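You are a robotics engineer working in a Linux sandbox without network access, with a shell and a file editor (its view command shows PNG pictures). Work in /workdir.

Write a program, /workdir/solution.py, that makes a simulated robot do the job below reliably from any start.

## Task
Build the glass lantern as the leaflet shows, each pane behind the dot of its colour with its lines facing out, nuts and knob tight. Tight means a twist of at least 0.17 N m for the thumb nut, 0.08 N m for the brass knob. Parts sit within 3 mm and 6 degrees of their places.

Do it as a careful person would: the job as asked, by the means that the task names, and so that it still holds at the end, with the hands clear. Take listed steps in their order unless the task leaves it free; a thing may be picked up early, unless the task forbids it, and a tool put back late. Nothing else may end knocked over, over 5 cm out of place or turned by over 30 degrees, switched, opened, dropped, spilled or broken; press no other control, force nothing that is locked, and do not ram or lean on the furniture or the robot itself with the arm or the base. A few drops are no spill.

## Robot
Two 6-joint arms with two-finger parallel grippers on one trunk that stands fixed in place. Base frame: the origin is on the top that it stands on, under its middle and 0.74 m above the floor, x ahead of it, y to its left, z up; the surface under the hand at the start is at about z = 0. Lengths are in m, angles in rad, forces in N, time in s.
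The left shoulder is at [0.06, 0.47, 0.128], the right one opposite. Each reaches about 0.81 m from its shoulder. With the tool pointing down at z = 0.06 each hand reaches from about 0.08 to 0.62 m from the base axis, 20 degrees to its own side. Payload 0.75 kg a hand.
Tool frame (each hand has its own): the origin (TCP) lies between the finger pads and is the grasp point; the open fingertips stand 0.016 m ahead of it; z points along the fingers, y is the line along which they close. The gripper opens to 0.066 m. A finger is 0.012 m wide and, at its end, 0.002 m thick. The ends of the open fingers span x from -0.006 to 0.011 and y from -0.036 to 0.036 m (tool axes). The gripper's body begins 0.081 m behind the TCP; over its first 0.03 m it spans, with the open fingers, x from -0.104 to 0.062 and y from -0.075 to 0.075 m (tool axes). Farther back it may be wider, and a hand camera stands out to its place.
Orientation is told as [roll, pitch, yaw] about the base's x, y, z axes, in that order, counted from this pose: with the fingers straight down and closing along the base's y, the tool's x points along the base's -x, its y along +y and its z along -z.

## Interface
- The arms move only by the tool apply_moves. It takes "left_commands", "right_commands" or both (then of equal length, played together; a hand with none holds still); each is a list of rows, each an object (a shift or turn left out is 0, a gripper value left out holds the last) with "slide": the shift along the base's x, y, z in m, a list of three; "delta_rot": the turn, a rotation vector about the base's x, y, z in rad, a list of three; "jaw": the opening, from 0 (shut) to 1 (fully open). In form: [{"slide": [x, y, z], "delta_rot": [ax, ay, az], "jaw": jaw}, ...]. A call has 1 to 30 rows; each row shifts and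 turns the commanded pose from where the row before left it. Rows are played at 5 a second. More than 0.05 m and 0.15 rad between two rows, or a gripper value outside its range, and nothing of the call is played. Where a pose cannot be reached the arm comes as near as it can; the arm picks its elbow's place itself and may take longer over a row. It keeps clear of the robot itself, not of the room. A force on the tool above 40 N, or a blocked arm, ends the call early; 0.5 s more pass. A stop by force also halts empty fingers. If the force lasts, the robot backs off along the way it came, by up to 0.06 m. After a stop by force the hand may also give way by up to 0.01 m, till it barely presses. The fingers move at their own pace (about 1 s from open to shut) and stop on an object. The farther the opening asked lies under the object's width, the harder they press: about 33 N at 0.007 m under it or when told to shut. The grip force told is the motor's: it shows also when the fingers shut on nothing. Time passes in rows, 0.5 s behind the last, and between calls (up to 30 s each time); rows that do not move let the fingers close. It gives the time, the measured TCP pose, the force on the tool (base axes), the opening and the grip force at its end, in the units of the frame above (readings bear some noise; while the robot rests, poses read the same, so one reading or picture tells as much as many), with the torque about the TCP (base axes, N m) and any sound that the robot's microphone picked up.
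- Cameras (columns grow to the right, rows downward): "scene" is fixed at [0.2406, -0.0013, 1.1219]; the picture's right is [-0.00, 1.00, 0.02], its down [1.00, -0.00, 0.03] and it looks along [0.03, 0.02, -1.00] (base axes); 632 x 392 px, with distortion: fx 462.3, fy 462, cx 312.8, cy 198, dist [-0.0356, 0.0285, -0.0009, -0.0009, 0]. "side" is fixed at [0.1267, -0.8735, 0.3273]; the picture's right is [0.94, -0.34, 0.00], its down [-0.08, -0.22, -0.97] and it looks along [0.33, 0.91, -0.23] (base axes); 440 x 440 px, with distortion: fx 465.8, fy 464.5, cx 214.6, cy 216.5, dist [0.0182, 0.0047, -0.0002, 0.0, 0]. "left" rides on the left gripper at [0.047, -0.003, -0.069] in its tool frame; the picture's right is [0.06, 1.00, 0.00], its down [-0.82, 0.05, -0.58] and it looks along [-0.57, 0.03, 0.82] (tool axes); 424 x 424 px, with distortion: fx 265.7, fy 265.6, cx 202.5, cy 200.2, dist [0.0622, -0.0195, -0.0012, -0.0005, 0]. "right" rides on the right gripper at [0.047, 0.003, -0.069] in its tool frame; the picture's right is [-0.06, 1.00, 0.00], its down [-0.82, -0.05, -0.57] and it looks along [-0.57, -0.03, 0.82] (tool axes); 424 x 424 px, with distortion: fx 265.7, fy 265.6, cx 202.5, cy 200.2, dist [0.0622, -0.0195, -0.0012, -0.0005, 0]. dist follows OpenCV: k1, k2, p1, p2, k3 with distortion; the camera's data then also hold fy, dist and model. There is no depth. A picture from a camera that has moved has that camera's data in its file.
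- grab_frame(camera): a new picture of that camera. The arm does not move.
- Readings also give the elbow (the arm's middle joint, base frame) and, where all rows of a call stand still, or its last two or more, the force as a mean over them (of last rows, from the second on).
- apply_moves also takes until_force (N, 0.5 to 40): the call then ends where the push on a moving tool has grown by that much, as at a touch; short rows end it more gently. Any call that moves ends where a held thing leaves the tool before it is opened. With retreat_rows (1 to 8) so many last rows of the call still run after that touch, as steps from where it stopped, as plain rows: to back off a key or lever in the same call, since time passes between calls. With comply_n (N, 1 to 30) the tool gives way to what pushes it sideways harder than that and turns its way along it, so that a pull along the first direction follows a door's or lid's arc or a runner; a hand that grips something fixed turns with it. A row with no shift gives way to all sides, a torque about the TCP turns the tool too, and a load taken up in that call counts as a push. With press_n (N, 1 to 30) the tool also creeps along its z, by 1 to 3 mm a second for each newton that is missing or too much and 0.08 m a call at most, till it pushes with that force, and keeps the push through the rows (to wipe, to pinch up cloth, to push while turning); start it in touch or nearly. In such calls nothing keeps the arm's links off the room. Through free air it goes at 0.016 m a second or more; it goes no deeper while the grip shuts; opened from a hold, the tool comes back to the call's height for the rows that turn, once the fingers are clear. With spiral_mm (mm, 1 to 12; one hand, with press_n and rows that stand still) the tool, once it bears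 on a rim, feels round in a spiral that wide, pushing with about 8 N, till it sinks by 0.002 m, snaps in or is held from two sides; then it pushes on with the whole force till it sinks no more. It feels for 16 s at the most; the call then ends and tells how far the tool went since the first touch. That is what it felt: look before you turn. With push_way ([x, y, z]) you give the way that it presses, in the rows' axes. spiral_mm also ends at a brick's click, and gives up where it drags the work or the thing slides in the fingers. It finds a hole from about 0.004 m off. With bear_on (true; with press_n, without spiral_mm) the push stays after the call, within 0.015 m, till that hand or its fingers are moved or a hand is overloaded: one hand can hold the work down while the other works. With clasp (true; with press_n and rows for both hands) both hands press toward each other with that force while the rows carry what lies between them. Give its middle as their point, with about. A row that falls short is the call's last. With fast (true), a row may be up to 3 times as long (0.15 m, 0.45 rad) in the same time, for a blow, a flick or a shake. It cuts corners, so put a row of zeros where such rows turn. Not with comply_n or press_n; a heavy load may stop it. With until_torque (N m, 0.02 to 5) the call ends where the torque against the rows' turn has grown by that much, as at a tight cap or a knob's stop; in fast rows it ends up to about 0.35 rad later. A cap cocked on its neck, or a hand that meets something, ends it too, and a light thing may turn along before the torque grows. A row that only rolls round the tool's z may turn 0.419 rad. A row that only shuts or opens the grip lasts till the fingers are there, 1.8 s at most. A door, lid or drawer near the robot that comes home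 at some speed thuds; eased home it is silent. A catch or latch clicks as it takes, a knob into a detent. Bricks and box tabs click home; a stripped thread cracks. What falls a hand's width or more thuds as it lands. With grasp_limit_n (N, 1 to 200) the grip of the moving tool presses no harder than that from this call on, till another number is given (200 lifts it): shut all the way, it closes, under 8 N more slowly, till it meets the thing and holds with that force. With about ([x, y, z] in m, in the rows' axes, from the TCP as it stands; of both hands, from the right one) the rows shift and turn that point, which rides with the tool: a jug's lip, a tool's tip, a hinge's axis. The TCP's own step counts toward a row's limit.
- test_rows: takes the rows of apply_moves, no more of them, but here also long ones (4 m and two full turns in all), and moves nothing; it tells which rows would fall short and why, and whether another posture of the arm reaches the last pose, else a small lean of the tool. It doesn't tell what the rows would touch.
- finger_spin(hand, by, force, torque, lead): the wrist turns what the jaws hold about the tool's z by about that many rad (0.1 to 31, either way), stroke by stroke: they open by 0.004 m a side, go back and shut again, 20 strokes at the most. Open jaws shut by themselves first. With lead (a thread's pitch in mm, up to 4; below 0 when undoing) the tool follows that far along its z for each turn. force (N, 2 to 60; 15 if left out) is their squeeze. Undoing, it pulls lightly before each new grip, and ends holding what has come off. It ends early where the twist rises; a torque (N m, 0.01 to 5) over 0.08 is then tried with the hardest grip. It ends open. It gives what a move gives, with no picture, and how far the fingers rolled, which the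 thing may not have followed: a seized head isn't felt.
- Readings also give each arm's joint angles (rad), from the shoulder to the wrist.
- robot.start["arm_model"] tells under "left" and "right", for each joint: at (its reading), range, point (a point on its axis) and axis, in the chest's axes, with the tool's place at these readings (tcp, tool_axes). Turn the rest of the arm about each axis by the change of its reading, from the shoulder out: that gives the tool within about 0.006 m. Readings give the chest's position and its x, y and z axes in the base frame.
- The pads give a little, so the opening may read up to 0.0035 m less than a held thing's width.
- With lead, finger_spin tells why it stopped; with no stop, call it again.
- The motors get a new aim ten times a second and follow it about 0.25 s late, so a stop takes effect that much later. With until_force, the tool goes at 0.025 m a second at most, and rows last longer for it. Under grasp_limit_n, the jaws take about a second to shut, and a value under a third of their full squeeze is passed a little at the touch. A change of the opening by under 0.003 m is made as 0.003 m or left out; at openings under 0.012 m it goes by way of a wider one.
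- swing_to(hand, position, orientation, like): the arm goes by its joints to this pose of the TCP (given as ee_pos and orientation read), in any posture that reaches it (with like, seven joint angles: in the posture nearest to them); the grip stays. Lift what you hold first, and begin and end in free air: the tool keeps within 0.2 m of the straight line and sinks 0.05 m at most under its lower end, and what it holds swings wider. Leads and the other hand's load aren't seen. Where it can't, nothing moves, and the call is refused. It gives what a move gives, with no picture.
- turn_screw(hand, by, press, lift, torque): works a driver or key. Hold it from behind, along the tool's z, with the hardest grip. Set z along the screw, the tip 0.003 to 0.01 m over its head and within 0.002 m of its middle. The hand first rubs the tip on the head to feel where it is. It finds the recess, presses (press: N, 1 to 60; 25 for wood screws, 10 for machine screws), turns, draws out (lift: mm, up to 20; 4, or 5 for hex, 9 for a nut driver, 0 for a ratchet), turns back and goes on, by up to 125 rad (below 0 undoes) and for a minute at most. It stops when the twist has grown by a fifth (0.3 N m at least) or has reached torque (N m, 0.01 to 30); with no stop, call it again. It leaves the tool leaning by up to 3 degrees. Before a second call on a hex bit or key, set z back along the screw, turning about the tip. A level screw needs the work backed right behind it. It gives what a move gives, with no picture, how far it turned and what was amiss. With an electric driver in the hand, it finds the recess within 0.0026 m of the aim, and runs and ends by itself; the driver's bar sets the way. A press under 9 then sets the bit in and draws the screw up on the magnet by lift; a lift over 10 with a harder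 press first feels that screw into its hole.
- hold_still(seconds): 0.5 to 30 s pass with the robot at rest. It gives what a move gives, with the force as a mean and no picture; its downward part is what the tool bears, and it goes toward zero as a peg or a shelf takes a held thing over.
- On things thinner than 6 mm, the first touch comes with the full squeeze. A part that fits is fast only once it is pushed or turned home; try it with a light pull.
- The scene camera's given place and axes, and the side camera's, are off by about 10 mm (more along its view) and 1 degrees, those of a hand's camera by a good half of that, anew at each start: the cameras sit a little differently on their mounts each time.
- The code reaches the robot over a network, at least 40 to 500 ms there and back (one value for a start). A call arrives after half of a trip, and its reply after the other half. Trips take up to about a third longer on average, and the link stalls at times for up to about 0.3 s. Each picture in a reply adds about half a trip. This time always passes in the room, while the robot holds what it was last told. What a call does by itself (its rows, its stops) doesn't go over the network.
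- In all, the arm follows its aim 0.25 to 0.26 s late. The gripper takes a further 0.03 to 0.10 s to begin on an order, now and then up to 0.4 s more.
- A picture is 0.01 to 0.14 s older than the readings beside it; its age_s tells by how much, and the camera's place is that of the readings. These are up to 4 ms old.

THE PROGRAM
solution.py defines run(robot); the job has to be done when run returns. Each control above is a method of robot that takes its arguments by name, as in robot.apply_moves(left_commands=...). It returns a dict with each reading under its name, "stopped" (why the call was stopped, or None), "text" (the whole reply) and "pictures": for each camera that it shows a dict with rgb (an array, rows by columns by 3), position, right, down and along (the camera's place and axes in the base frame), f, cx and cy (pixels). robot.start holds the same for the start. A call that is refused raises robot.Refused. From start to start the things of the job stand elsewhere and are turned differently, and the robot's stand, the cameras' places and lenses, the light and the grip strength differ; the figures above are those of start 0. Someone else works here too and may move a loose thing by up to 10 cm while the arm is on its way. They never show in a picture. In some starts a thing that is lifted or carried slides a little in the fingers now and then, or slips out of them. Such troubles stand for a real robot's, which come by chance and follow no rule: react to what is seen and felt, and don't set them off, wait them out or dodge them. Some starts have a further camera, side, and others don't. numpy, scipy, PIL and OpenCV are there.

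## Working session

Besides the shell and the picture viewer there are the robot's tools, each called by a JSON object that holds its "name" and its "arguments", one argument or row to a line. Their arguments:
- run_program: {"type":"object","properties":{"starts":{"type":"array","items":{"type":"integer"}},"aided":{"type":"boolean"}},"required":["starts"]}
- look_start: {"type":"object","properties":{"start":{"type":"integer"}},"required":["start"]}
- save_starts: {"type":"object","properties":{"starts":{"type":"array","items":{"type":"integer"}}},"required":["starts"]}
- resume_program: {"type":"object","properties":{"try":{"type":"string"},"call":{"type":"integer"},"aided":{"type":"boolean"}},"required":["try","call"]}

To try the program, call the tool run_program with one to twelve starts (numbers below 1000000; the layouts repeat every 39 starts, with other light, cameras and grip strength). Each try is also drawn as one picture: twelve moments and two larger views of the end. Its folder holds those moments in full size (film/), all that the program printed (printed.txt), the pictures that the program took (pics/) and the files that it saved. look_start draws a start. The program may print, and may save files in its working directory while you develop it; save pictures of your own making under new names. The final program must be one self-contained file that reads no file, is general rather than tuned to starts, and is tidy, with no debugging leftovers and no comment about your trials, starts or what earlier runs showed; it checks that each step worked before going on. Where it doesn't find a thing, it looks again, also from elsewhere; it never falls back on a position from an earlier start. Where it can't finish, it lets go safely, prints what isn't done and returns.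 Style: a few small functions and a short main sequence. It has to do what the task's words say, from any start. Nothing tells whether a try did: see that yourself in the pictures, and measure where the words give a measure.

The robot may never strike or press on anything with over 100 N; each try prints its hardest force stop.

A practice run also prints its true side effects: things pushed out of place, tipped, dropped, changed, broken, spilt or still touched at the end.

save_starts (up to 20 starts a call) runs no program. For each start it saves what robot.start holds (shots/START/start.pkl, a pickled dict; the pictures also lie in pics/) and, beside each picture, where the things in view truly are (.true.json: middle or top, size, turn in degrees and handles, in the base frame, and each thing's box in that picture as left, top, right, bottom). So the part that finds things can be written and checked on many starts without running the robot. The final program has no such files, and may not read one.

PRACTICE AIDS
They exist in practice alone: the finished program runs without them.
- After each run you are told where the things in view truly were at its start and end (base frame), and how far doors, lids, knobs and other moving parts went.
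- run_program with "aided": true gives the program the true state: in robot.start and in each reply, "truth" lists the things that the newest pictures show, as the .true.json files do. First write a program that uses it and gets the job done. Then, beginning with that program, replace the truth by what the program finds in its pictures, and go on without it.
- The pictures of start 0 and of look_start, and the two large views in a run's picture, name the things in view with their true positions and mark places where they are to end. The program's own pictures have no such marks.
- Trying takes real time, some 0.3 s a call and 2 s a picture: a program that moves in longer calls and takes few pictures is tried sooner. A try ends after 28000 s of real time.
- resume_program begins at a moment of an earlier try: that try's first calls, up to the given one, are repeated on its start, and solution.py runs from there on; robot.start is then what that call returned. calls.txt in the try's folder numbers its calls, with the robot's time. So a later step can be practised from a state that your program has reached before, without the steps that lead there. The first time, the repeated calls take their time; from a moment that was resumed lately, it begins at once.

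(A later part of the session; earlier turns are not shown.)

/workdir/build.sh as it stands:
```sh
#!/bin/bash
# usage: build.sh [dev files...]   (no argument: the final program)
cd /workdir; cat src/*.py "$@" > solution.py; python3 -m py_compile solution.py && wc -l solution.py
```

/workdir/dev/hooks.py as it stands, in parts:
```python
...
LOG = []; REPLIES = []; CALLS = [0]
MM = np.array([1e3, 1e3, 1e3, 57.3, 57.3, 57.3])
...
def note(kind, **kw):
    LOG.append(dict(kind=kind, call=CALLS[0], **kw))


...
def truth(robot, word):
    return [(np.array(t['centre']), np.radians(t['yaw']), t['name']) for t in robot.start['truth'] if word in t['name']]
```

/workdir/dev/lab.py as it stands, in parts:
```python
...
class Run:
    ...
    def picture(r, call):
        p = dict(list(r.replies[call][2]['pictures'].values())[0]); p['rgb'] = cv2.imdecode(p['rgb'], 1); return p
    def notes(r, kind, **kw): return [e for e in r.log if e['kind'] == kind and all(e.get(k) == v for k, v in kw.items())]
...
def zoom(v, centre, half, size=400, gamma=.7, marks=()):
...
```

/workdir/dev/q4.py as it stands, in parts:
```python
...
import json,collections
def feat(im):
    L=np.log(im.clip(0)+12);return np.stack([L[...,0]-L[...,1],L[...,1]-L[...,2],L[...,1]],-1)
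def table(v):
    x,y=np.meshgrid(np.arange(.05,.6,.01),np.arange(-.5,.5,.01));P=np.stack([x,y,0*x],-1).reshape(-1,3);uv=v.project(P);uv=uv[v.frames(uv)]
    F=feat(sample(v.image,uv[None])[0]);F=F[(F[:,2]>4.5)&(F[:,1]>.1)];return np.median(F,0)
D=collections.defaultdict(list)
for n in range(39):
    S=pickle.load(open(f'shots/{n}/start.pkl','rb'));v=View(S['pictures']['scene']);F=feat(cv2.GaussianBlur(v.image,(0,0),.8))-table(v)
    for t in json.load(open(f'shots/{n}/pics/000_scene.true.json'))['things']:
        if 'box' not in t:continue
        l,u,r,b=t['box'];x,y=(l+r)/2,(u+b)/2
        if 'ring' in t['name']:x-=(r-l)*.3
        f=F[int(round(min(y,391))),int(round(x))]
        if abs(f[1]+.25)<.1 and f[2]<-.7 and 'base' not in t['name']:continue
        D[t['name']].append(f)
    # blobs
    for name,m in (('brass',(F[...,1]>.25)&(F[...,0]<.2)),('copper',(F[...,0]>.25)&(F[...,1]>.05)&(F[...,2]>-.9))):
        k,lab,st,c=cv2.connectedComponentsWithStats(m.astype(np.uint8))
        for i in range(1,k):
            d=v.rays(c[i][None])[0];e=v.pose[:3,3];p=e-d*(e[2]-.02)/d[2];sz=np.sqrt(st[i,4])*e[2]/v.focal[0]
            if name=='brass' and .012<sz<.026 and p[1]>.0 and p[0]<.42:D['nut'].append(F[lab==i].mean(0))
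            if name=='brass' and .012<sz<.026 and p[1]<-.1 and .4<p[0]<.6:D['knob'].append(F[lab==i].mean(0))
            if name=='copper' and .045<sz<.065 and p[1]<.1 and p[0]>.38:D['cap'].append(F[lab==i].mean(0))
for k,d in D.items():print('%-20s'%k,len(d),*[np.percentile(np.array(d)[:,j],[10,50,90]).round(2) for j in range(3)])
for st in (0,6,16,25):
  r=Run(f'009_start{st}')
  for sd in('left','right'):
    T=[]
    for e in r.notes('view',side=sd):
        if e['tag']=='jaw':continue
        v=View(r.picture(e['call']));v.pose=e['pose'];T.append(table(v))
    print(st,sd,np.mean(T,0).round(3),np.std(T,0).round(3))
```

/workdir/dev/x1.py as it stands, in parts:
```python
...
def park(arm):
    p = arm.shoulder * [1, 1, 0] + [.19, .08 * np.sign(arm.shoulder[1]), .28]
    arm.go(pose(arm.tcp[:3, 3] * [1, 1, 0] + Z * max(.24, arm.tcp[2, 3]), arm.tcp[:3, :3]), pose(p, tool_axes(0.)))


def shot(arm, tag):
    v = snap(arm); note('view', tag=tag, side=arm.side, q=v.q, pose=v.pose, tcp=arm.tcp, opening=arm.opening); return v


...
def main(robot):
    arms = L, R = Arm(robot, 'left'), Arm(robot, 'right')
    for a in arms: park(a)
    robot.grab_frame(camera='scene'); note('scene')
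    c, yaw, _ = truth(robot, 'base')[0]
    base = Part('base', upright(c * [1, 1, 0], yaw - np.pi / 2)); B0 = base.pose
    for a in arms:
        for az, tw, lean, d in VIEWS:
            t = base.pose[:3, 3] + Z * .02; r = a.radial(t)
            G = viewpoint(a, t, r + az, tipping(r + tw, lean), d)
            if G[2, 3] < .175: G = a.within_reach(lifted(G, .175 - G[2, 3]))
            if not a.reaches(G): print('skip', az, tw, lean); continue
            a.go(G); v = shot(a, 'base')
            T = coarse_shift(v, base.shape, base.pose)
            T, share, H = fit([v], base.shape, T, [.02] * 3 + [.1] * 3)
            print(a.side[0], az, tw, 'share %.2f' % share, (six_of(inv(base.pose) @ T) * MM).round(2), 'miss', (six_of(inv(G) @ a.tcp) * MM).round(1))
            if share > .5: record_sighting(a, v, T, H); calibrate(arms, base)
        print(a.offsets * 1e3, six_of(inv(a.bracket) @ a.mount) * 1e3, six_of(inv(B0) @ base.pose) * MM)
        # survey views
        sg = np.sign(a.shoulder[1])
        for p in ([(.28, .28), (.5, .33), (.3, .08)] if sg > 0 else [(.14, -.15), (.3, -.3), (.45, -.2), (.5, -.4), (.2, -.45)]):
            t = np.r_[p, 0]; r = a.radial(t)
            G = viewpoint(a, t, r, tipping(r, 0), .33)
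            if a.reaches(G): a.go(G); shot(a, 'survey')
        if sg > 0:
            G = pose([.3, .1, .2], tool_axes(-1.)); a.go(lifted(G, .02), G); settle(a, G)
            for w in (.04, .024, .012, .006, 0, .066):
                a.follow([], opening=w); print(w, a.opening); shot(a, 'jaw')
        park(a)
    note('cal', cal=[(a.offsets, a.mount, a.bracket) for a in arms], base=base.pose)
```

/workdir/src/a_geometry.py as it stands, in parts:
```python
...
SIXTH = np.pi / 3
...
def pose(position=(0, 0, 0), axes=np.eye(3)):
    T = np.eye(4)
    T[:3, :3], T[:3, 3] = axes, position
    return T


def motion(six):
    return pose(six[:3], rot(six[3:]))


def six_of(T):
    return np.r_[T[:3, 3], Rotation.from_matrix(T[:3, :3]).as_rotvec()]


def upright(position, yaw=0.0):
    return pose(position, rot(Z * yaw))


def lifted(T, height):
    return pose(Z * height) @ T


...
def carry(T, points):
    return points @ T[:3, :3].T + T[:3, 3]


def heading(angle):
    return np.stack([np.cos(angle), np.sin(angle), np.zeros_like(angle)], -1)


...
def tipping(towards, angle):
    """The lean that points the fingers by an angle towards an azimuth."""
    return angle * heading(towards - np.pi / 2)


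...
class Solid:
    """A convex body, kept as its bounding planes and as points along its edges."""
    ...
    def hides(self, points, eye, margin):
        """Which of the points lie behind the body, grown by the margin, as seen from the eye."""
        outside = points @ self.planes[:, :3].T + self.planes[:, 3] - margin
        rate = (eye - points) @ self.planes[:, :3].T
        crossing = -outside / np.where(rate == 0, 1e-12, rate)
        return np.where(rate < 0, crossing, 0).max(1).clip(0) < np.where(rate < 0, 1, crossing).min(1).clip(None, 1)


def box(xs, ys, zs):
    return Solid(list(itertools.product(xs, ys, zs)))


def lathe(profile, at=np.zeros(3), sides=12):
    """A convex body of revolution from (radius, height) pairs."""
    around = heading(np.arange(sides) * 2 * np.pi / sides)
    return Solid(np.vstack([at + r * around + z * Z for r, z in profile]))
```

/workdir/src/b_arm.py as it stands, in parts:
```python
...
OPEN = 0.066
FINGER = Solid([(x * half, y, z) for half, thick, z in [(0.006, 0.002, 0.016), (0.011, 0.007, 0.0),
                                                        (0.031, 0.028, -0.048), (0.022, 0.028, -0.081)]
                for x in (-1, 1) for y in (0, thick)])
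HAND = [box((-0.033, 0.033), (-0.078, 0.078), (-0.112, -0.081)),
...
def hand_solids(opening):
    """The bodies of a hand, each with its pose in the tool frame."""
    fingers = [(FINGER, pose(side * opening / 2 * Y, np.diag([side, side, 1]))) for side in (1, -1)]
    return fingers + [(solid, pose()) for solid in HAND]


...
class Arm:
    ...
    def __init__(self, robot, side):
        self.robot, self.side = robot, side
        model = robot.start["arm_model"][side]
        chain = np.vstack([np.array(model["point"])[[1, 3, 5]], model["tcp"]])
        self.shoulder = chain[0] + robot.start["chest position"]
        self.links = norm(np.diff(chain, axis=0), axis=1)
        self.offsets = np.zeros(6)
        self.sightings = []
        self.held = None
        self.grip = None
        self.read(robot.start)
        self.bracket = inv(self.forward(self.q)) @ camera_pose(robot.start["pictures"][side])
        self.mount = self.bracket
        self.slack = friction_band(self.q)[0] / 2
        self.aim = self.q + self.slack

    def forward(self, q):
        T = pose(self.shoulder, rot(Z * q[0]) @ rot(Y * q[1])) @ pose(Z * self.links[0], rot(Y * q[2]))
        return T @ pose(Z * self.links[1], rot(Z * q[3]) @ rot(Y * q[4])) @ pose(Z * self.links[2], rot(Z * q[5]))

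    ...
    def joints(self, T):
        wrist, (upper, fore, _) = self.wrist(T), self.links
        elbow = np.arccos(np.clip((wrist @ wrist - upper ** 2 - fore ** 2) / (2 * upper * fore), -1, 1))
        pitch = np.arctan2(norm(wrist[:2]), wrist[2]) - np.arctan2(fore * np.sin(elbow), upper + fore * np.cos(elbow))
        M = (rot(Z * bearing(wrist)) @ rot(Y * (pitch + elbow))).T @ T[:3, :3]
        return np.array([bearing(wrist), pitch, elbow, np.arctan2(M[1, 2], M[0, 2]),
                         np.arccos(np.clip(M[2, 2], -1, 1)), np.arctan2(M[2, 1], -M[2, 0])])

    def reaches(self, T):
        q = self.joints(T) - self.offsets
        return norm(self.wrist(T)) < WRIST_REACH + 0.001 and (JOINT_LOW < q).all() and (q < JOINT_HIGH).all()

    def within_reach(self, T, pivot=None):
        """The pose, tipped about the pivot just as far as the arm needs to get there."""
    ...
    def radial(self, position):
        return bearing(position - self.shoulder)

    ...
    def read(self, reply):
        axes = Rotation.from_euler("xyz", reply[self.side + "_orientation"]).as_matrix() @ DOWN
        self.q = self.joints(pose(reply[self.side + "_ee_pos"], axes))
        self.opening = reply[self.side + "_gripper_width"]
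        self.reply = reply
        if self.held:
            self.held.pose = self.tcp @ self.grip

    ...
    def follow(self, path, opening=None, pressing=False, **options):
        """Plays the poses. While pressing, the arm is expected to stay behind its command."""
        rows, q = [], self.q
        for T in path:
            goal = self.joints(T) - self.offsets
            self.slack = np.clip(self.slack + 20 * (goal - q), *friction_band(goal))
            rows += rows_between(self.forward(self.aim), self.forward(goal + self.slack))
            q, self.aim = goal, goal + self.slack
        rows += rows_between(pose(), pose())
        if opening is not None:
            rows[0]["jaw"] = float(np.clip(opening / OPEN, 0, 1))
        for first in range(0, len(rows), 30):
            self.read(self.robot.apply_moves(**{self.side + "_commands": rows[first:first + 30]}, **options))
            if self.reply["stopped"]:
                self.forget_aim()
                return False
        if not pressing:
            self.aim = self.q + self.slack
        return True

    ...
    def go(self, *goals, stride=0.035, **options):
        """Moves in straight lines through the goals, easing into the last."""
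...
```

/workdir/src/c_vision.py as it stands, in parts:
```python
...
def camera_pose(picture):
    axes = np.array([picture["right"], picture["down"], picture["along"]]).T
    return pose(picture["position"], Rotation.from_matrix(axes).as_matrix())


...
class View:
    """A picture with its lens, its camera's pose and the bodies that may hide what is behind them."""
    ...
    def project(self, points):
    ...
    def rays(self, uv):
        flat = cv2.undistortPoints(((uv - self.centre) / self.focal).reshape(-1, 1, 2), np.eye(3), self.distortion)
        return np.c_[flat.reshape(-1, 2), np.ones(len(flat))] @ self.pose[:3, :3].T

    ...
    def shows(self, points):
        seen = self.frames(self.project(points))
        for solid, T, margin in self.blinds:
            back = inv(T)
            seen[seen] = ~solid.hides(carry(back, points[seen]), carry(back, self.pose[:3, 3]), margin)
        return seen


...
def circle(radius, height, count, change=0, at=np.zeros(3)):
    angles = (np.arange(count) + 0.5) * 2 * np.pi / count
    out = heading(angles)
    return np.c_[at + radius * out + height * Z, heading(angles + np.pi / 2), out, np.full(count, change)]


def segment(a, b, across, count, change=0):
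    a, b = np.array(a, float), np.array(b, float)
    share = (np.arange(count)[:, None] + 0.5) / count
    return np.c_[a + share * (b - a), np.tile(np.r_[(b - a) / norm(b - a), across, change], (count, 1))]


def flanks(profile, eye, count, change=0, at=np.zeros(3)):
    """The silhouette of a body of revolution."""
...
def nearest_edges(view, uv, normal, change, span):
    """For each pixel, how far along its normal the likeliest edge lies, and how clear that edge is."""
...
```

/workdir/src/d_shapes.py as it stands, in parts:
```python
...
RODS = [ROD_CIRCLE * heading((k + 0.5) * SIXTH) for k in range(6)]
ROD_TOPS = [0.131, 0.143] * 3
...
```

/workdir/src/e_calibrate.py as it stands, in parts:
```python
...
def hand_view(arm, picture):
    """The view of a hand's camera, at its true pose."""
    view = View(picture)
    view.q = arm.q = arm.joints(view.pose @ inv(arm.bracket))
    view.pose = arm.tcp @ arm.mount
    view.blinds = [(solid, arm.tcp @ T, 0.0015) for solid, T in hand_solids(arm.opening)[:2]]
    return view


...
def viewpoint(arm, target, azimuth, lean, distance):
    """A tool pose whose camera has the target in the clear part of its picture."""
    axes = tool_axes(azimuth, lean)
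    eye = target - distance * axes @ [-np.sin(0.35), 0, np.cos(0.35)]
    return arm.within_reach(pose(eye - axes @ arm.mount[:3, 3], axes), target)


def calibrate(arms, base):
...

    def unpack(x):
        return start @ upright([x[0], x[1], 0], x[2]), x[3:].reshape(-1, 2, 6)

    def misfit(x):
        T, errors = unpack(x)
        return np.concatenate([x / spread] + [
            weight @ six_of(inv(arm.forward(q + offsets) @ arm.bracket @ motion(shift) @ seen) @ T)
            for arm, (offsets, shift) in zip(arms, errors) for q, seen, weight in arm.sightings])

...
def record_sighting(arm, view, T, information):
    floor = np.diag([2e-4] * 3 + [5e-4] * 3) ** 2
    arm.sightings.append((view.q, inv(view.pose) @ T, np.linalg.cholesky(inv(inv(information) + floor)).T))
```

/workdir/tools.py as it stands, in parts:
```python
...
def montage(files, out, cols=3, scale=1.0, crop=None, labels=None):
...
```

```bash
cd /workdir && python3 - <<'E'
import re
p='src/b_arm.py';s=open(p).read()
s=s.replace('''            q, self.aim = goal, goal + self.slack
''','''            q, self.aim = (q + goal) / 2, goal + self.slack
''')
s=s.replace('''FINGER = Solid([(x * half, y, z) for half, thick, z in [(0.006, 0.002, 0.016), (0.011, 0.007, 0.0),
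                                                        (0.031, 0.028, -0.048), (0.022, 0.028, -0.081)]
                for x in (-1, 1) for y in (0, thick)])''','''FINGER = Solid([(x * half, y, z) for half, ys, z in [(0.0065, (0, 0.002), 0.016), (0.03, (0.002, 0.025), -0.048),
                                                     (0.022, (0.002, 0.028), -0.081)] for x in (-1, 1) for y in ys])''')
s=s.replace('''        self.bracket = inv(self.forward(self.q)) @ camera_pose(robot.start["pictures"][side])
        self.mount = self.bracket
''','''        self.bracket = inv(self.tcp) @ camera_pose(robot.start["pictures"][side])
        self.mount = self.bracket
''')
open(p,'w').write(s)
p='src/e_calibrate.py';s=open(p).read()
s=s.replace('''    view.q = arm.q = arm.joints(view.pose @ inv(arm.bracket))
''','''    view.told, view.bracket = view.pose, inv(arm.forward(arm.q)) @ view.pose
    arm.q = arm.joints(view.told @ inv(arm.bracket))
''')
s=s.replace('''    def unpack(x):''','''    for arm in arms:
        if arm.sightings:
            arm.bracket = motion(np.mean([six_of(view.bracket) for view, _, _ in arm.sightings], 0))
    sightings = [[(arm.joints(view.told @ inv(arm.bracket)), seen, weight) for view, seen, weight in arm.sightings]
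                 for arm in arms]

    def unpack(x):''')
s=s.replace('''for arm, (offsets, shift) in zip(arms, errors) for q, seen, weight in arm.sightings])''','''for arm, (offsets, shift), own in zip(arms, errors, sightings) for q, seen, weight in own])''')
s=s.replace("arm.sightings.append((view.q, inv","arm.sightings.append((view, inv")
open(p,'w').write(s)
p='dev/x1.py';s=open(p).read()
s=s.replace("q=v.q,","q=arm.q,")
a=s.index("        # survey views");b=s.index("        park(a)\n    note('cal'")
s=s[:a]+"        closeups(robot, a, base, scene)\n"+s[b:]
s=s.replace("robot.grab_frame(camera='scene'); note('scene')","scene = View(robot.grab_frame(camera='scene')['pictures']['scene']); note('scene')")
s+='''

def feat(im):
    L = np.log(im.clip(0) + 12); F = np.stack([L[..., 0] - L[..., 1], L[..., 1] - L[..., 2], L[..., 1]], -1)
    return F - np.median(F[(F[..., 2] > 4.7) & (F[..., 1] > .18) & (F[..., 1] < .42)], 0)


def blob(v, kind, near, z):
    F = feat(cv2.GaussianBlur(v.image, (0, 0), .8))
    m = (F[..., 1] > .25) & (F[..., 0] < .22) if kind == 'brass' else (F[..., 0] > .25) & (F[..., 1] > 0)
    m = cv2.morphologyEx(m.astype(np.uint8), cv2.MORPH_CLOSE, np.ones((5, 5)))
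    k, lab, st, c = cv2.connectedComponentsWithStats(m); d = v.rays(c[1:]); e = v.pose[:3, 3]
    P = e - d * ((e[2] - z) / d[:, 2])[:, None]; P = P[st[1:, 4] > 40]
    return P[norm(P[:, :2] - near[:2], axis=1).argmin()]


def around(a, t, tag, views):
    r = a.radial(t)
    for az, lean, d in views:
        G = viewpoint(a, t, r + az, tipping(r + az, lean), d)
        if not a.reaches(G): print('skip', tag, az, lean); continue
        up = lambda T: a.within_reach(lifted(T, max(0, .17 - T[2, 3])))
        a.go(up(a.tcp), up(G), G); v = shot(a, tag); LOG[-1]['target'] = t
    a.go(up(a.tcp))
    return v


def closeups(robot, a, base, scene):
    if a.side == 'right':
        for tag, kind, p, z in (('cap', 'copper', [.52, -.345], .025), ('knob', 'brass', [.46, -.265], .015)):
            t = np.r_[p, z]; v = around(a, t, tag + '0', [(0, 0, .25)]); t = blob(v, kind, t, z); print(tag, t)
            around(a, t, tag, [(0, 0, .15), (1.57, 0, .15), (-1.57, 0, .15), (1.8 if tag == 'cap' else -.9, .75, .165), (1.8 if tag == 'cap' else -.9, .4, .15)])
        for tag in ('cup', 'votive'):
            t = truth(robot, tag)[0][0]
            around(a, t, tag, [(0, 0, .17), (1.57, 0, .17), (-1.57 if tag == 'cup' else .3, .7, .18)])
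        t = truth(robot, 'red pane')[0][0] + Z * .03
        around(a, t, 'pane', [(-.6, 0, .19), (2.4, 0, .19), (1, .5, .25), (-2, .5, .25)])
    else:
        t = np.array([.25, .345, .02]); v = around(a, t, 'nut0', [(0, 0, .25)]); t = blob(v, 'brass', t, .022); print('nut', t)
        around(a, t, 'nut', [(-1, 0, .14), (2.1, 0, .14), (.5, .75, .15), (.5, .4, .14)])
        t = truth(robot, 'post')[1][0] * [1, 1, 0] + Z * .12
        around(a, t, 'post', [(0, 0, .125), (1.57, 0, .125), (-1.57, 0, .125), (0, .6, .14)])
        t = truth(robot, 'ring')[0][0]
        around(a, t, 'ring', [(0, 0, .2), (1.57, 0, .2), (0, .7, .22)])
        for k in range(6):
            t = carry(base.pose, RODS[k] + Z * ROD_TOPS[k])
            if t[1] > base.pose[1, 3]: around(a, t, 'rod%d' % k, [(0, 0, .125), (1.57, 0, .125), (0, .7, .135)])
'''
open('dev/x2.py','w').write(s)
E
./build.sh dev/hooks.py dev/x2.py
```

```text
643 solution.py
```

{"name": "run_program", "arguments": {
  "starts": [0],
  "aided": true
}}

```text
start 0: the program ran to its end; ended at 366 s after 142 calls; force stops 0; side effects: none; picture: runs/010_start0/film.png
truly, at the start (base frame, m): slate lantern base middle [0.256, -0.02, 0.072], turned 170.0 degrees; grooved post middle [0.31, 0.352, 0.067], turned 8.0 degrees; grooved post middle [0.319, 0.288, 0.067], turned 8.0 degrees; grooved post middle [0.328, 0.224, 0.067], turned 8.0 degrees; grooved post middle [0.369, 0.361, 0.067], turned 8.0 degrees; grooved post middle [0.378, 0.297, 0.067], turned 8.0 degrees; grooved post middle [0.388, 0.232, 0.067], turned 8.0 degrees; red pane middle [0.263, -0.309, 0.062], turned -167.0 degrees; orange pane middle [0.235, -0.192, 0.062], turned -167.0 degrees; yellow pane middle [0.281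, -0.386, 0.062], turned -167.0 degrees; green pane middle [0.244, -0.231, 0.062], turned -167.0 degrees; blue pane middle [0.272, -0.348, 0.062], turned -167.0 degrees; purple pane middle [0.254, -0.27, 0.062], turned -167.0 degrees; glass candle cup middle [0.416, -0.177, 0.016], turned -16.0 degrees; votive candle middle [0.399, -0.393, 0.025], turned 49.0 degrees; top ring middle [0.558, 0.368, 0.02], turned -112.0 degrees
truly, at the end (base frame, m): slate lantern base middle [0.256, -0.02, 0.072], turned 170.0 degrees; grooved post middle [0.311, 0.352, 0.067], turned 8.0 degrees; grooved post middle [0.32, 0.288, 0.067], turned 8.0 degrees; grooved post middle [0.329, 0.224, 0.067], turned 8.0 degrees; grooved post middle [0.37, 0.361, 0.067], turned 8.0 degrees; grooved post middle [0.379, 0.297, 0.067], turned 8.0 degrees; grooved post middle [0.388, 0.232, 0.067], turned 8.0 degrees; red pane middle [0.263, -0.309, 0.062], turned -167.0 degrees; orange pane middle [0.235, -0.192, 0.062], turned -167.0 degrees; yellow pane middle [0.281, -0.386, 0.062], turned -167.0 degrees; green pane middle [0.244, -0.231, 0.062], turned -167.0 degrees; blue pane middle [0.272, -0.348, 0.062], turned -167.0 degrees; purple pane middle [0.254, -0.27, 0.062], turned -167.0 degrees; glass candle cup middle [0.416, -0.177, 0.016], turned -16.0 degrees; votive candle middle [0.399, -0.393, 0.025], turned 49.0 degrees; top ring middle [0.558, 0.368, 0.02], turned -112.0 degrees
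l 0 0 share 0.98 [12.08  8.55 -0.65  3.01 -0.82  2.02] miss [ 0.9  1.9  1.1 -0.5 -0.3  0.3]
l 0 0 share 0.96 [-0.08  0.37 -0.11  0.26  0.2  -0.23] miss [ 1.3  2.2 -1.8  0.2  0.2 -0. ]
l 1.4 0 share 1.00 [-4.2  -5.12  1.79 -0.35 -0.01  0.14] miss [ 1.2 -1.9  1.4 -0.2  0.1 -0.3]
l -1.4 0 share 0.98 [ 0.67  0.25 -0.38 -0.14 -0.43  0.15] miss [ 2.8 -0.2  1.   0.3 -0.2 -0.1]
l 0 0 share 0.96 [-0.07  0.03  0.16  0.23  0.01 -0.06] miss [-1.2 -0.3  0.2 -0.4  0.1  0.4]
l 2.6 0 share 0.99 [ 0.04 -0.33  0.26  0.21 -0.02 -0.06] miss [-2.6 -1.4 -1.2  0.2  0.1 -0.1]
l 0.7 1.2 share 0.97 [-0.14  0.41  0.35 -0.43 -0.15  0.15] miss [-0.2 -0.8 -0.6  0.2  0.1  0.2]
l -0.7 -1.2 share 0.98 [-0.29  0.3   0.73  0.29  0.15  0.02] miss [ 2.4  3.2 -0.4 -0.3  0.  -0.4]
[ -0.044   -3.6342   9.2257  13.3916 -45.2655  39.6862] [ 4.5108 -1.6369  5.5407 -0.9826  6.0692  8.2537] [ 2.6136 -9.9048  0.      0.      0.     -0.1814]
nut [0.2636 0.3403 0.022 ]
r 0 0 share 0.97 [-8.44  7.07  0.12  1.24  0.25 -2.51] miss [-0.1 -0.6  2.   0.2  0.6 -0.4]
r 0 0 share 0.83 [ 0.92 -1.2  -0.74  0.15 -0.25 -0.62] miss [ 0.8 -1.  -2.4 -0.  -0.3  0.6]
r 1.4 0 share 0.96 [-1.87  5.86 -0.24  0.87  0.73  0.01] miss [ 0.3 -0.7  1.5 -0.5  0.2 -0.3]
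r -1.4 0 share 0.99 [-0.05  0.17  0.11 -0.03  0.2   0.12] miss [ 1.4  1.3  0.5  0.7 -0.2 -0.1]
r 0 0 share 0.98 [-0.08 -0.23  0.17  0.12  0.06  0.11] miss [ 0.1  0.8  0.3 -0.5  0.3  0.3]
r 2.6 0 share 0.98 [-0.64  0.26 -0.19  0.58 -0.02  0.22] miss [-0.6  2.1 -1.4 -0.1 -0.3  0.2]
r 0.7 1.2 share 0.97 [-0.16 -0.04 -0.39  0.13 -0.02 -0.15] miss [-0.2 -1.4  0.9  0.2  0.1  0.1]
r -0.7 -1.2 share 0.93 [ 0.18  0.31  0.17 -0.26  0.    0.07] miss [ 1.1  3.2 -1.5  0.  -0.  -0.4]
[  0.9975  -2.7603   9.4816 -17.6209 -30.8731 -29.6881] [ 0.6814  1.6342  1.2889 15.335   8.7497  1.8562] [-0.1804 -5.6966  0.      0.      0.     -0.6655]
cap [ 0.5245 -0.3591  0.025 ]
knob [ 0.463  -0.2725  0.015 ]
```

```bash
cd /workdir && cat > dev/q5.py <<'E'
from dev.lab import *
r=Run('010_start0');ims=[];lab=[]
def V(e):
    v=View(r.picture(e['call']));v.pose=e['pose'];return v
for tag,size in (('cap',.045),('knob',.024),('nut',.018),('post',.018),('cup',.04),('votive',.04)):
    for e in r.notes('view',tag=tag):
        v=V(e);ims.append(zoom(v,e['target'],size*266/norm(e['target']-v.pose[:3,3]),320));lab.append(tag+str(e['call']))
montage(ims,'tmp/m1.png',6,labels=lab)
ims=[];lab=[]
for e in r.notes('view'):
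    if e['tag'].startswith('rod'):
        v=V(e);ims.append(zoom(v,e['target']-Z*.004,.014*266/norm(e['target']-v.pose[:3,3]),260,marks=[v.project(e['target'][None])]));lab.append(e['tag'])
montage(ims,'tmp/m2.png',6,labels=lab)
E
python3 -m dev.q5
```

```text
(no output)
```

View /workdir/tmp/m1.png

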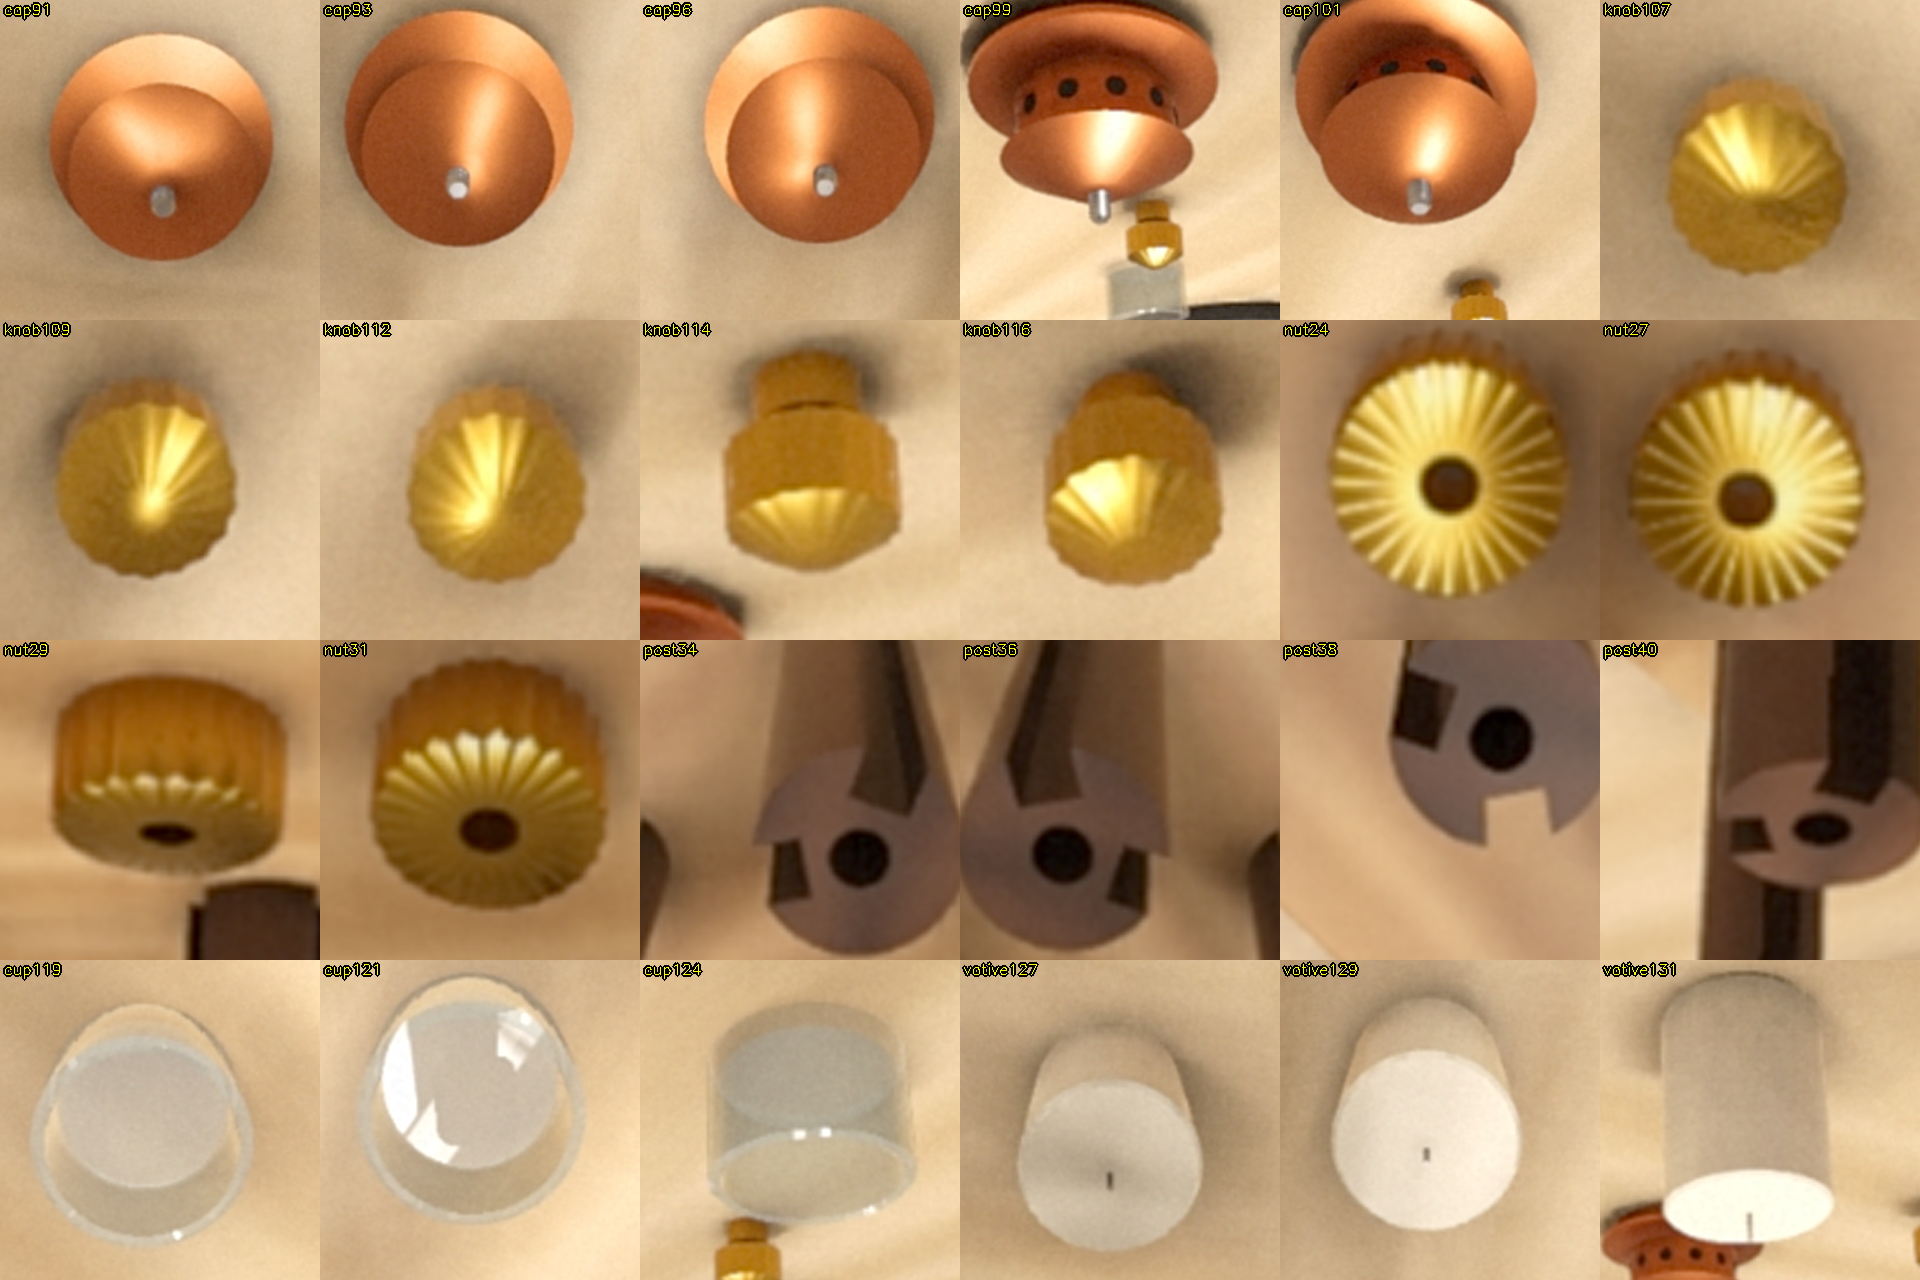

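View /workdir/tmp/m2.png

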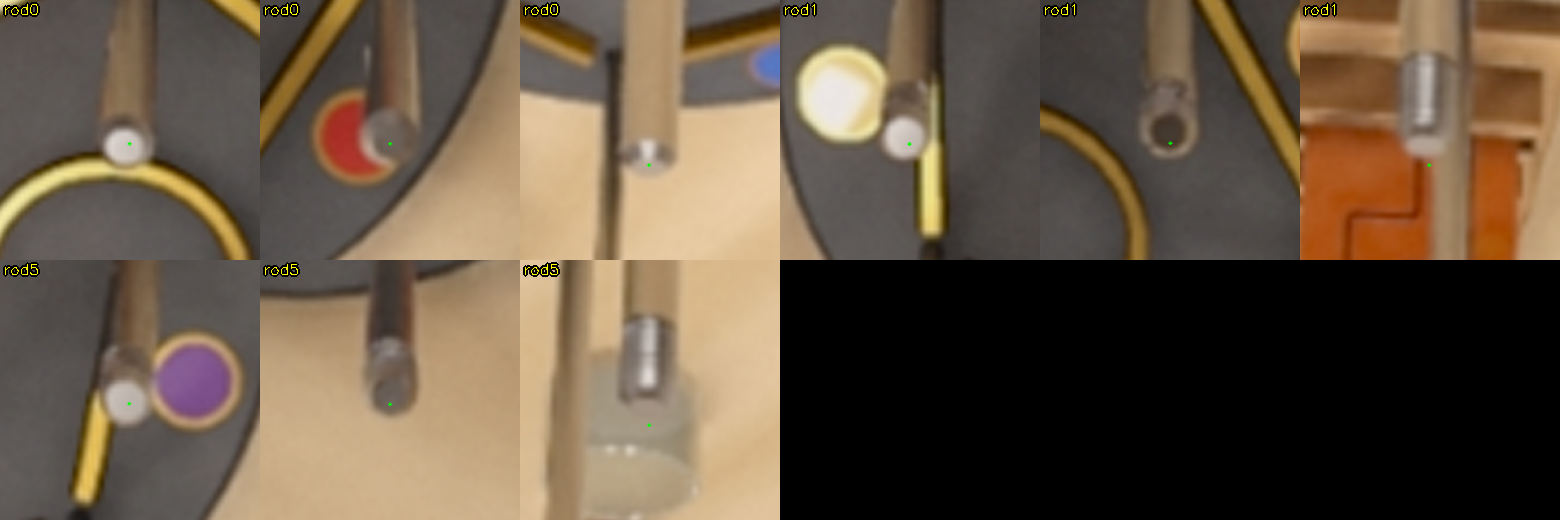

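```bash
cd /workdir && cat > dev/dims.py <<'E'
from dev.lab import *
r=Run('010_start0')
def V(e):
    v=View(r.picture(e['call']));v.pose=e['pose'];v.blinds=[(so,e['tcp']@T,.0015) for so,T in hand_solids(e['opening'])[:2]];return v
def fitdims(views,build,D,T,free=(0,1),spans=(14,10,6,4,3,2,2),show=None):
    "build(D,eye)->outline, solids"
    keys=list(D);x=np.zeros(len(keys)+6);sig=np.r_[[.003]*len(keys),[(.01,.2)[i>2] if i in free else 1e-6 for i in range(6)]]
    def pts(x,v):
        d={k:D[k]+x[i] for i,k in enumerate(keys)};P=T@motion(x[-6:]);o,so=build(d,carry(inv(T),v.pose[:3,3]));return o,so,P
    for span in spans:
        rows=[]
        for v in views:
            o,so,P=pts(x,v);eye=carry(inv(P),v.pose[:3,3]);k=v.shows(carry(P,o[:,:3]))
            for q in so:k&=~q.hides(o[:,:3],eye,-.0002)
            p=carry(P,o[k,:3]);uv=v.project(p);al,ac=(v.project(p+1e-4*o[k,i:i+3]@P[:3,:3].T)-uv for i in(3,6))
            n=al[:,::-1]*[1,-1]/norm(al,axis=1,keepdims=True);n*=np.where((n*ac).sum(1)<0,-1,1)[:,None]
            off,cl=nearest_edges(v,uv,n,o[k,9],span);J=[]
            for d in np.eye(len(x))*1e-6:
                o2,_,P2=pts(x+d,v);J.append(((v.project(carry(P2,o2[k,:3]))-uv)*n).sum(1)/1e-6 if len(o2)==len(o) else 0*off)
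            rows.append(np.c_[np.array(J).T,off,cl])
        rows=np.vstack(rows);J,off,cl=rows[:,:-2],rows[:,-2],rows[:,-1];dx=0*x
        for _ in range(4):
            w=2*cl/(1+(3*(off-J@dx)/span)**2)**2;H=J.T@(J*w[:,None])+np.diag(sig**-2);dx=np.linalg.solve(H,J.T@(w*off)-x/sig**2)
        x+=dx
    print({k:round((D[k]+x[i])*1e3,2) for i,k in enumerate(keys)},(six_of(T@motion(x[-6:]))*MM).round(1),'res %.2f'%np.median(np.abs(off-J@dx)))
    for v in views:
        o,so,P=pts(x,v);eye=carry(inv(P),v.pose[:3,3]);k=v.shows(carry(P,o[:,:3]))
        for q in so:k&=~q.hides(o[:,:3],eye,-.0002)
        if show:c=P[:3,3]+Z*show[0];IMS.append(zoom(v,c,show[1]*266/norm(c-v.pose[:3,3]),300,marks=[v.project(carry(P,o[k,:3]))]))
    return T@motion(x[-6:])
IMS=[]
def get(tag):
    E=r.notes('view',tag=tag);return [V(e) for e in E],upright(E[0]['target']*[1,1,0])
def cap(d,eye):
    body=[(d['rb'],d['zf']),(d['rb'],d['zr'])];roof=[(d['rr'],d['zr']),(.003,d['za'])];stud=[(d['rs'],d['za']),(d['rs'],d['zs'])]
    return np.vstack([circle(d['rf'],d['zf'],40),circle(d['rr'],d['zr'],40),flanks(body,eye,6),flanks(roof,eye,8),flanks(stud,eye,6),circle(d['rs']-.001,d['zs']+.001,10),circle(d['rs'],d['za'],10)]),[lathe(body,sides=24),lathe(roof,sides=24),lathe(stud)]
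def knob(d,eye):
    neck=[(d['rn'],0),(d['rn'],d['z1'])];body=[(d['r'],d['z1']),(d['r'],d['z2']),(.001,d['z3'])]
    return np.vstack([circle(d['rn'],0,20),circle(d['r'],d['z1'],32),circle(d['r'],d['z2'],32),flanks(neck,eye,6),flanks(body,eye,8)]),[lathe(neck,sides=24),lathe(body,sides=24)]
def nut(d,eye):
    body=[(d['r'],.014),(d['r'],.014+d['h'])]
    return np.vstack([circle(d['r'],.014,32),circle(d['r'],.014+d['h'],32),circle(d['hole'],.014+d['h2'],16,1),flanks(body,eye,8)]),[lathe([(d['r'],.014),(d['r'],.013+d['h'])],sides=24)]
def candle(d,eye):
    body=[(d['r'],0),(d['r'],d['h'])]
    return np.vstack([circle(d['r'],0,32),circle(d['r'],d['h'],32),flanks(body,eye,8)]),[lathe(body,sides=24)]
def cup(d,eye):
    body=[(d['r'],0),(d['r'],d['h'])];b=circle(d['r'],0,32)
    return np.vstack([b[(b[:,6:9]*eye).sum(1)>0.02],circle(d['r'],d['h'],32),circle(d['ri'],d['h'],32),circle(d['ri'],d['f'],32),flanks(body,eye,8)]),[]
def post(d,eye):
    z=d['top'];L=[circle(d['hole'],z,16,1)];c=circle(d['r'],z,48);k=np.ones(48,bool)
    for a in(SIXTH,-SIXTH):
        o,t=heading(a),heading(a+np.pi/2);k&=c[:,6:9]@o<.93
        L+=[segment(o*d['g']-t*d['w']*.8+z*Z,o*d['g']+t*d['w']*.8+z*Z,o,6)]+[segment(o*(d['g']+.0007)+q*t*d['w']+z*Z,o*.0105+q*t*d['w']+z*Z,-q*t,5) for q in(1,-1)]
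    return np.vstack(L+[c[k]]),[]
def ring(d,eye):
    z=d['top'];L=[circle(d['r'],z,90),circle(d['ri'],z,40,-1)]+[circle(d['hole'],z,12,1,d['c']*heading((k+.5)*SIXTH)) for k in range(6)]
    return np.vstack(L+[circle(d['r'],z-.008,90)]),[lathe([(d['r'],z-.008),(d['r'],z)],sides=48)]
def pane(d,eye):
    w,t,z=d['w'],d['t'],d['top'];L=[]
    for q in(1,-1):
        L+=[segment([-w*.95,q*t,z],[w*.95,q*t,z],q*Y,16),segment([q*w,-t*.7,z],[q*w,t*.7,z],q*X,3)]+[segment([q*w,p*t,.04],[q*w,p*t,z],q*X,10) for p in(1,-1)]
    return np.vstack(L),[box((-w,w),(-t,t),(0,z))]
if __name__=='__main__':
  v,T=get('cap');fitdims(v,cap,dict(rf=.035,zf=.008,rb=.021,rr=.025,zr=.033,za=.044,rs=.003,zs=.053),T@pose([.001,.0,0]),show=(.025,.045));del IMS[-5:-3]
  v,T=get('knob');fitdims(v,knob,dict(rn=.008,z1=.01,r=.0125,z2=.025,z3=.032),T,show=(.016,.024));del IMS[-5:-3]
  v,T=get('nut');fitdims(v,nut,dict(r=.0125,h=.013,h2=.013,hole=.003),T,show=(.02,.018));del IMS[-4]
  v,T=get('votive');fitdims(v,candle,dict(r=.019,h=.046),T,show=(.025,.04))
  v,T=get('cup');fitdims(v,cup,dict(r=.025,h=.032,ri=.022,f=.004),T,show=(.016,.04))
  v,T=get('post');fitdims(v,post,dict(r=.012,top=.12,hole=.0035,g=.006,w=.004),T@upright([.0045,.004,0],np.radians(8+180)),(0,1,5),show=(.12,.018));del IMS[-4]
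  v,T=get('ring');fitdims(v,ring,dict(r=.088,top=.024,hole=.0038,c=.072,ri=.027),T@upright([.002,.009,0],np.radians(-112-90+1)),(0,1,5),show=(.02,.1))
  v,T=get('pane');fitdims(v,pane,dict(w=.029,t=.003,top=.112),T@upright([0,0,0],np.radians(-167)),(0,1,5),spans=(6,4,3,2,2),show=(.09,.07));del IMS[-1]
  montage(IMS,'tmp/m1.png',6)
E
python3 -m dev.dims
```

```text
{'rf': np.float64(34.09), 'zf': np.float64(6.63), 'rb': np.float64(25.96), 'rr': np.float64(26.02), 'zr': np.float64(25.67), 'za': np.float64(43.09), 'rs': np.float64(1.95), 'zs': np.float64(48.4)} [ 530.2 -357.5   -0.    -0.     0.     0. ] res 0.21
{'rn': np.float64(10.32), 'z1': np.float64(9.96), 'r': np.float64(12.57), 'z2': np.float64(21.9), 'z3': np.float64(28.48)} [ 465.2 -272.    -0.    -0.    -0.     0. ] res 0.33
{'r': np.float64(12.6), 'h': np.float64(10.81), 'h2': np.float64(11.49), 'hole': np.float64(2.94)} [264.7 341.2  -0.    0.   -0.    0. ] res 0.30
{'r': np.float64(20.03), 'h': np.float64(47.68)} [ 402.7 -395.1   -0.    -0.    -0.    -0. ] res 0.23
{'r': np.float64(23.65), 'h': np.float64(29.42), 'ri': np.float64(23.72), 'f': np.float64(2.37)} [ 419.5 -180.5   -0.     0.    -0.     0. ] res 0.47
{'r': np.float64(11.94), 'top': np.float64(119.25), 'hole': np.float64(3.25), 'g': np.float64(6.5), 'w': np.float64(0.01)} [328.  289.9  -0.   -0.   -0.  166.1] res 0.25
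{'r': np.float64(87.96), 'top': np.float64(21.53), 'hole': np.float64(8.68), 'c': np.float64(79.52), 'ri': np.float64(27.27)} [566.3 370.1  -0.   -0.    0.  159.6] res 0.18
{'w': np.float64(31.02), 't': np.float64(2.66), 'top': np.float64(109.35)} [ 264.4 -310.1   -0.    -0.     0.  -167.5] res 0.35
```

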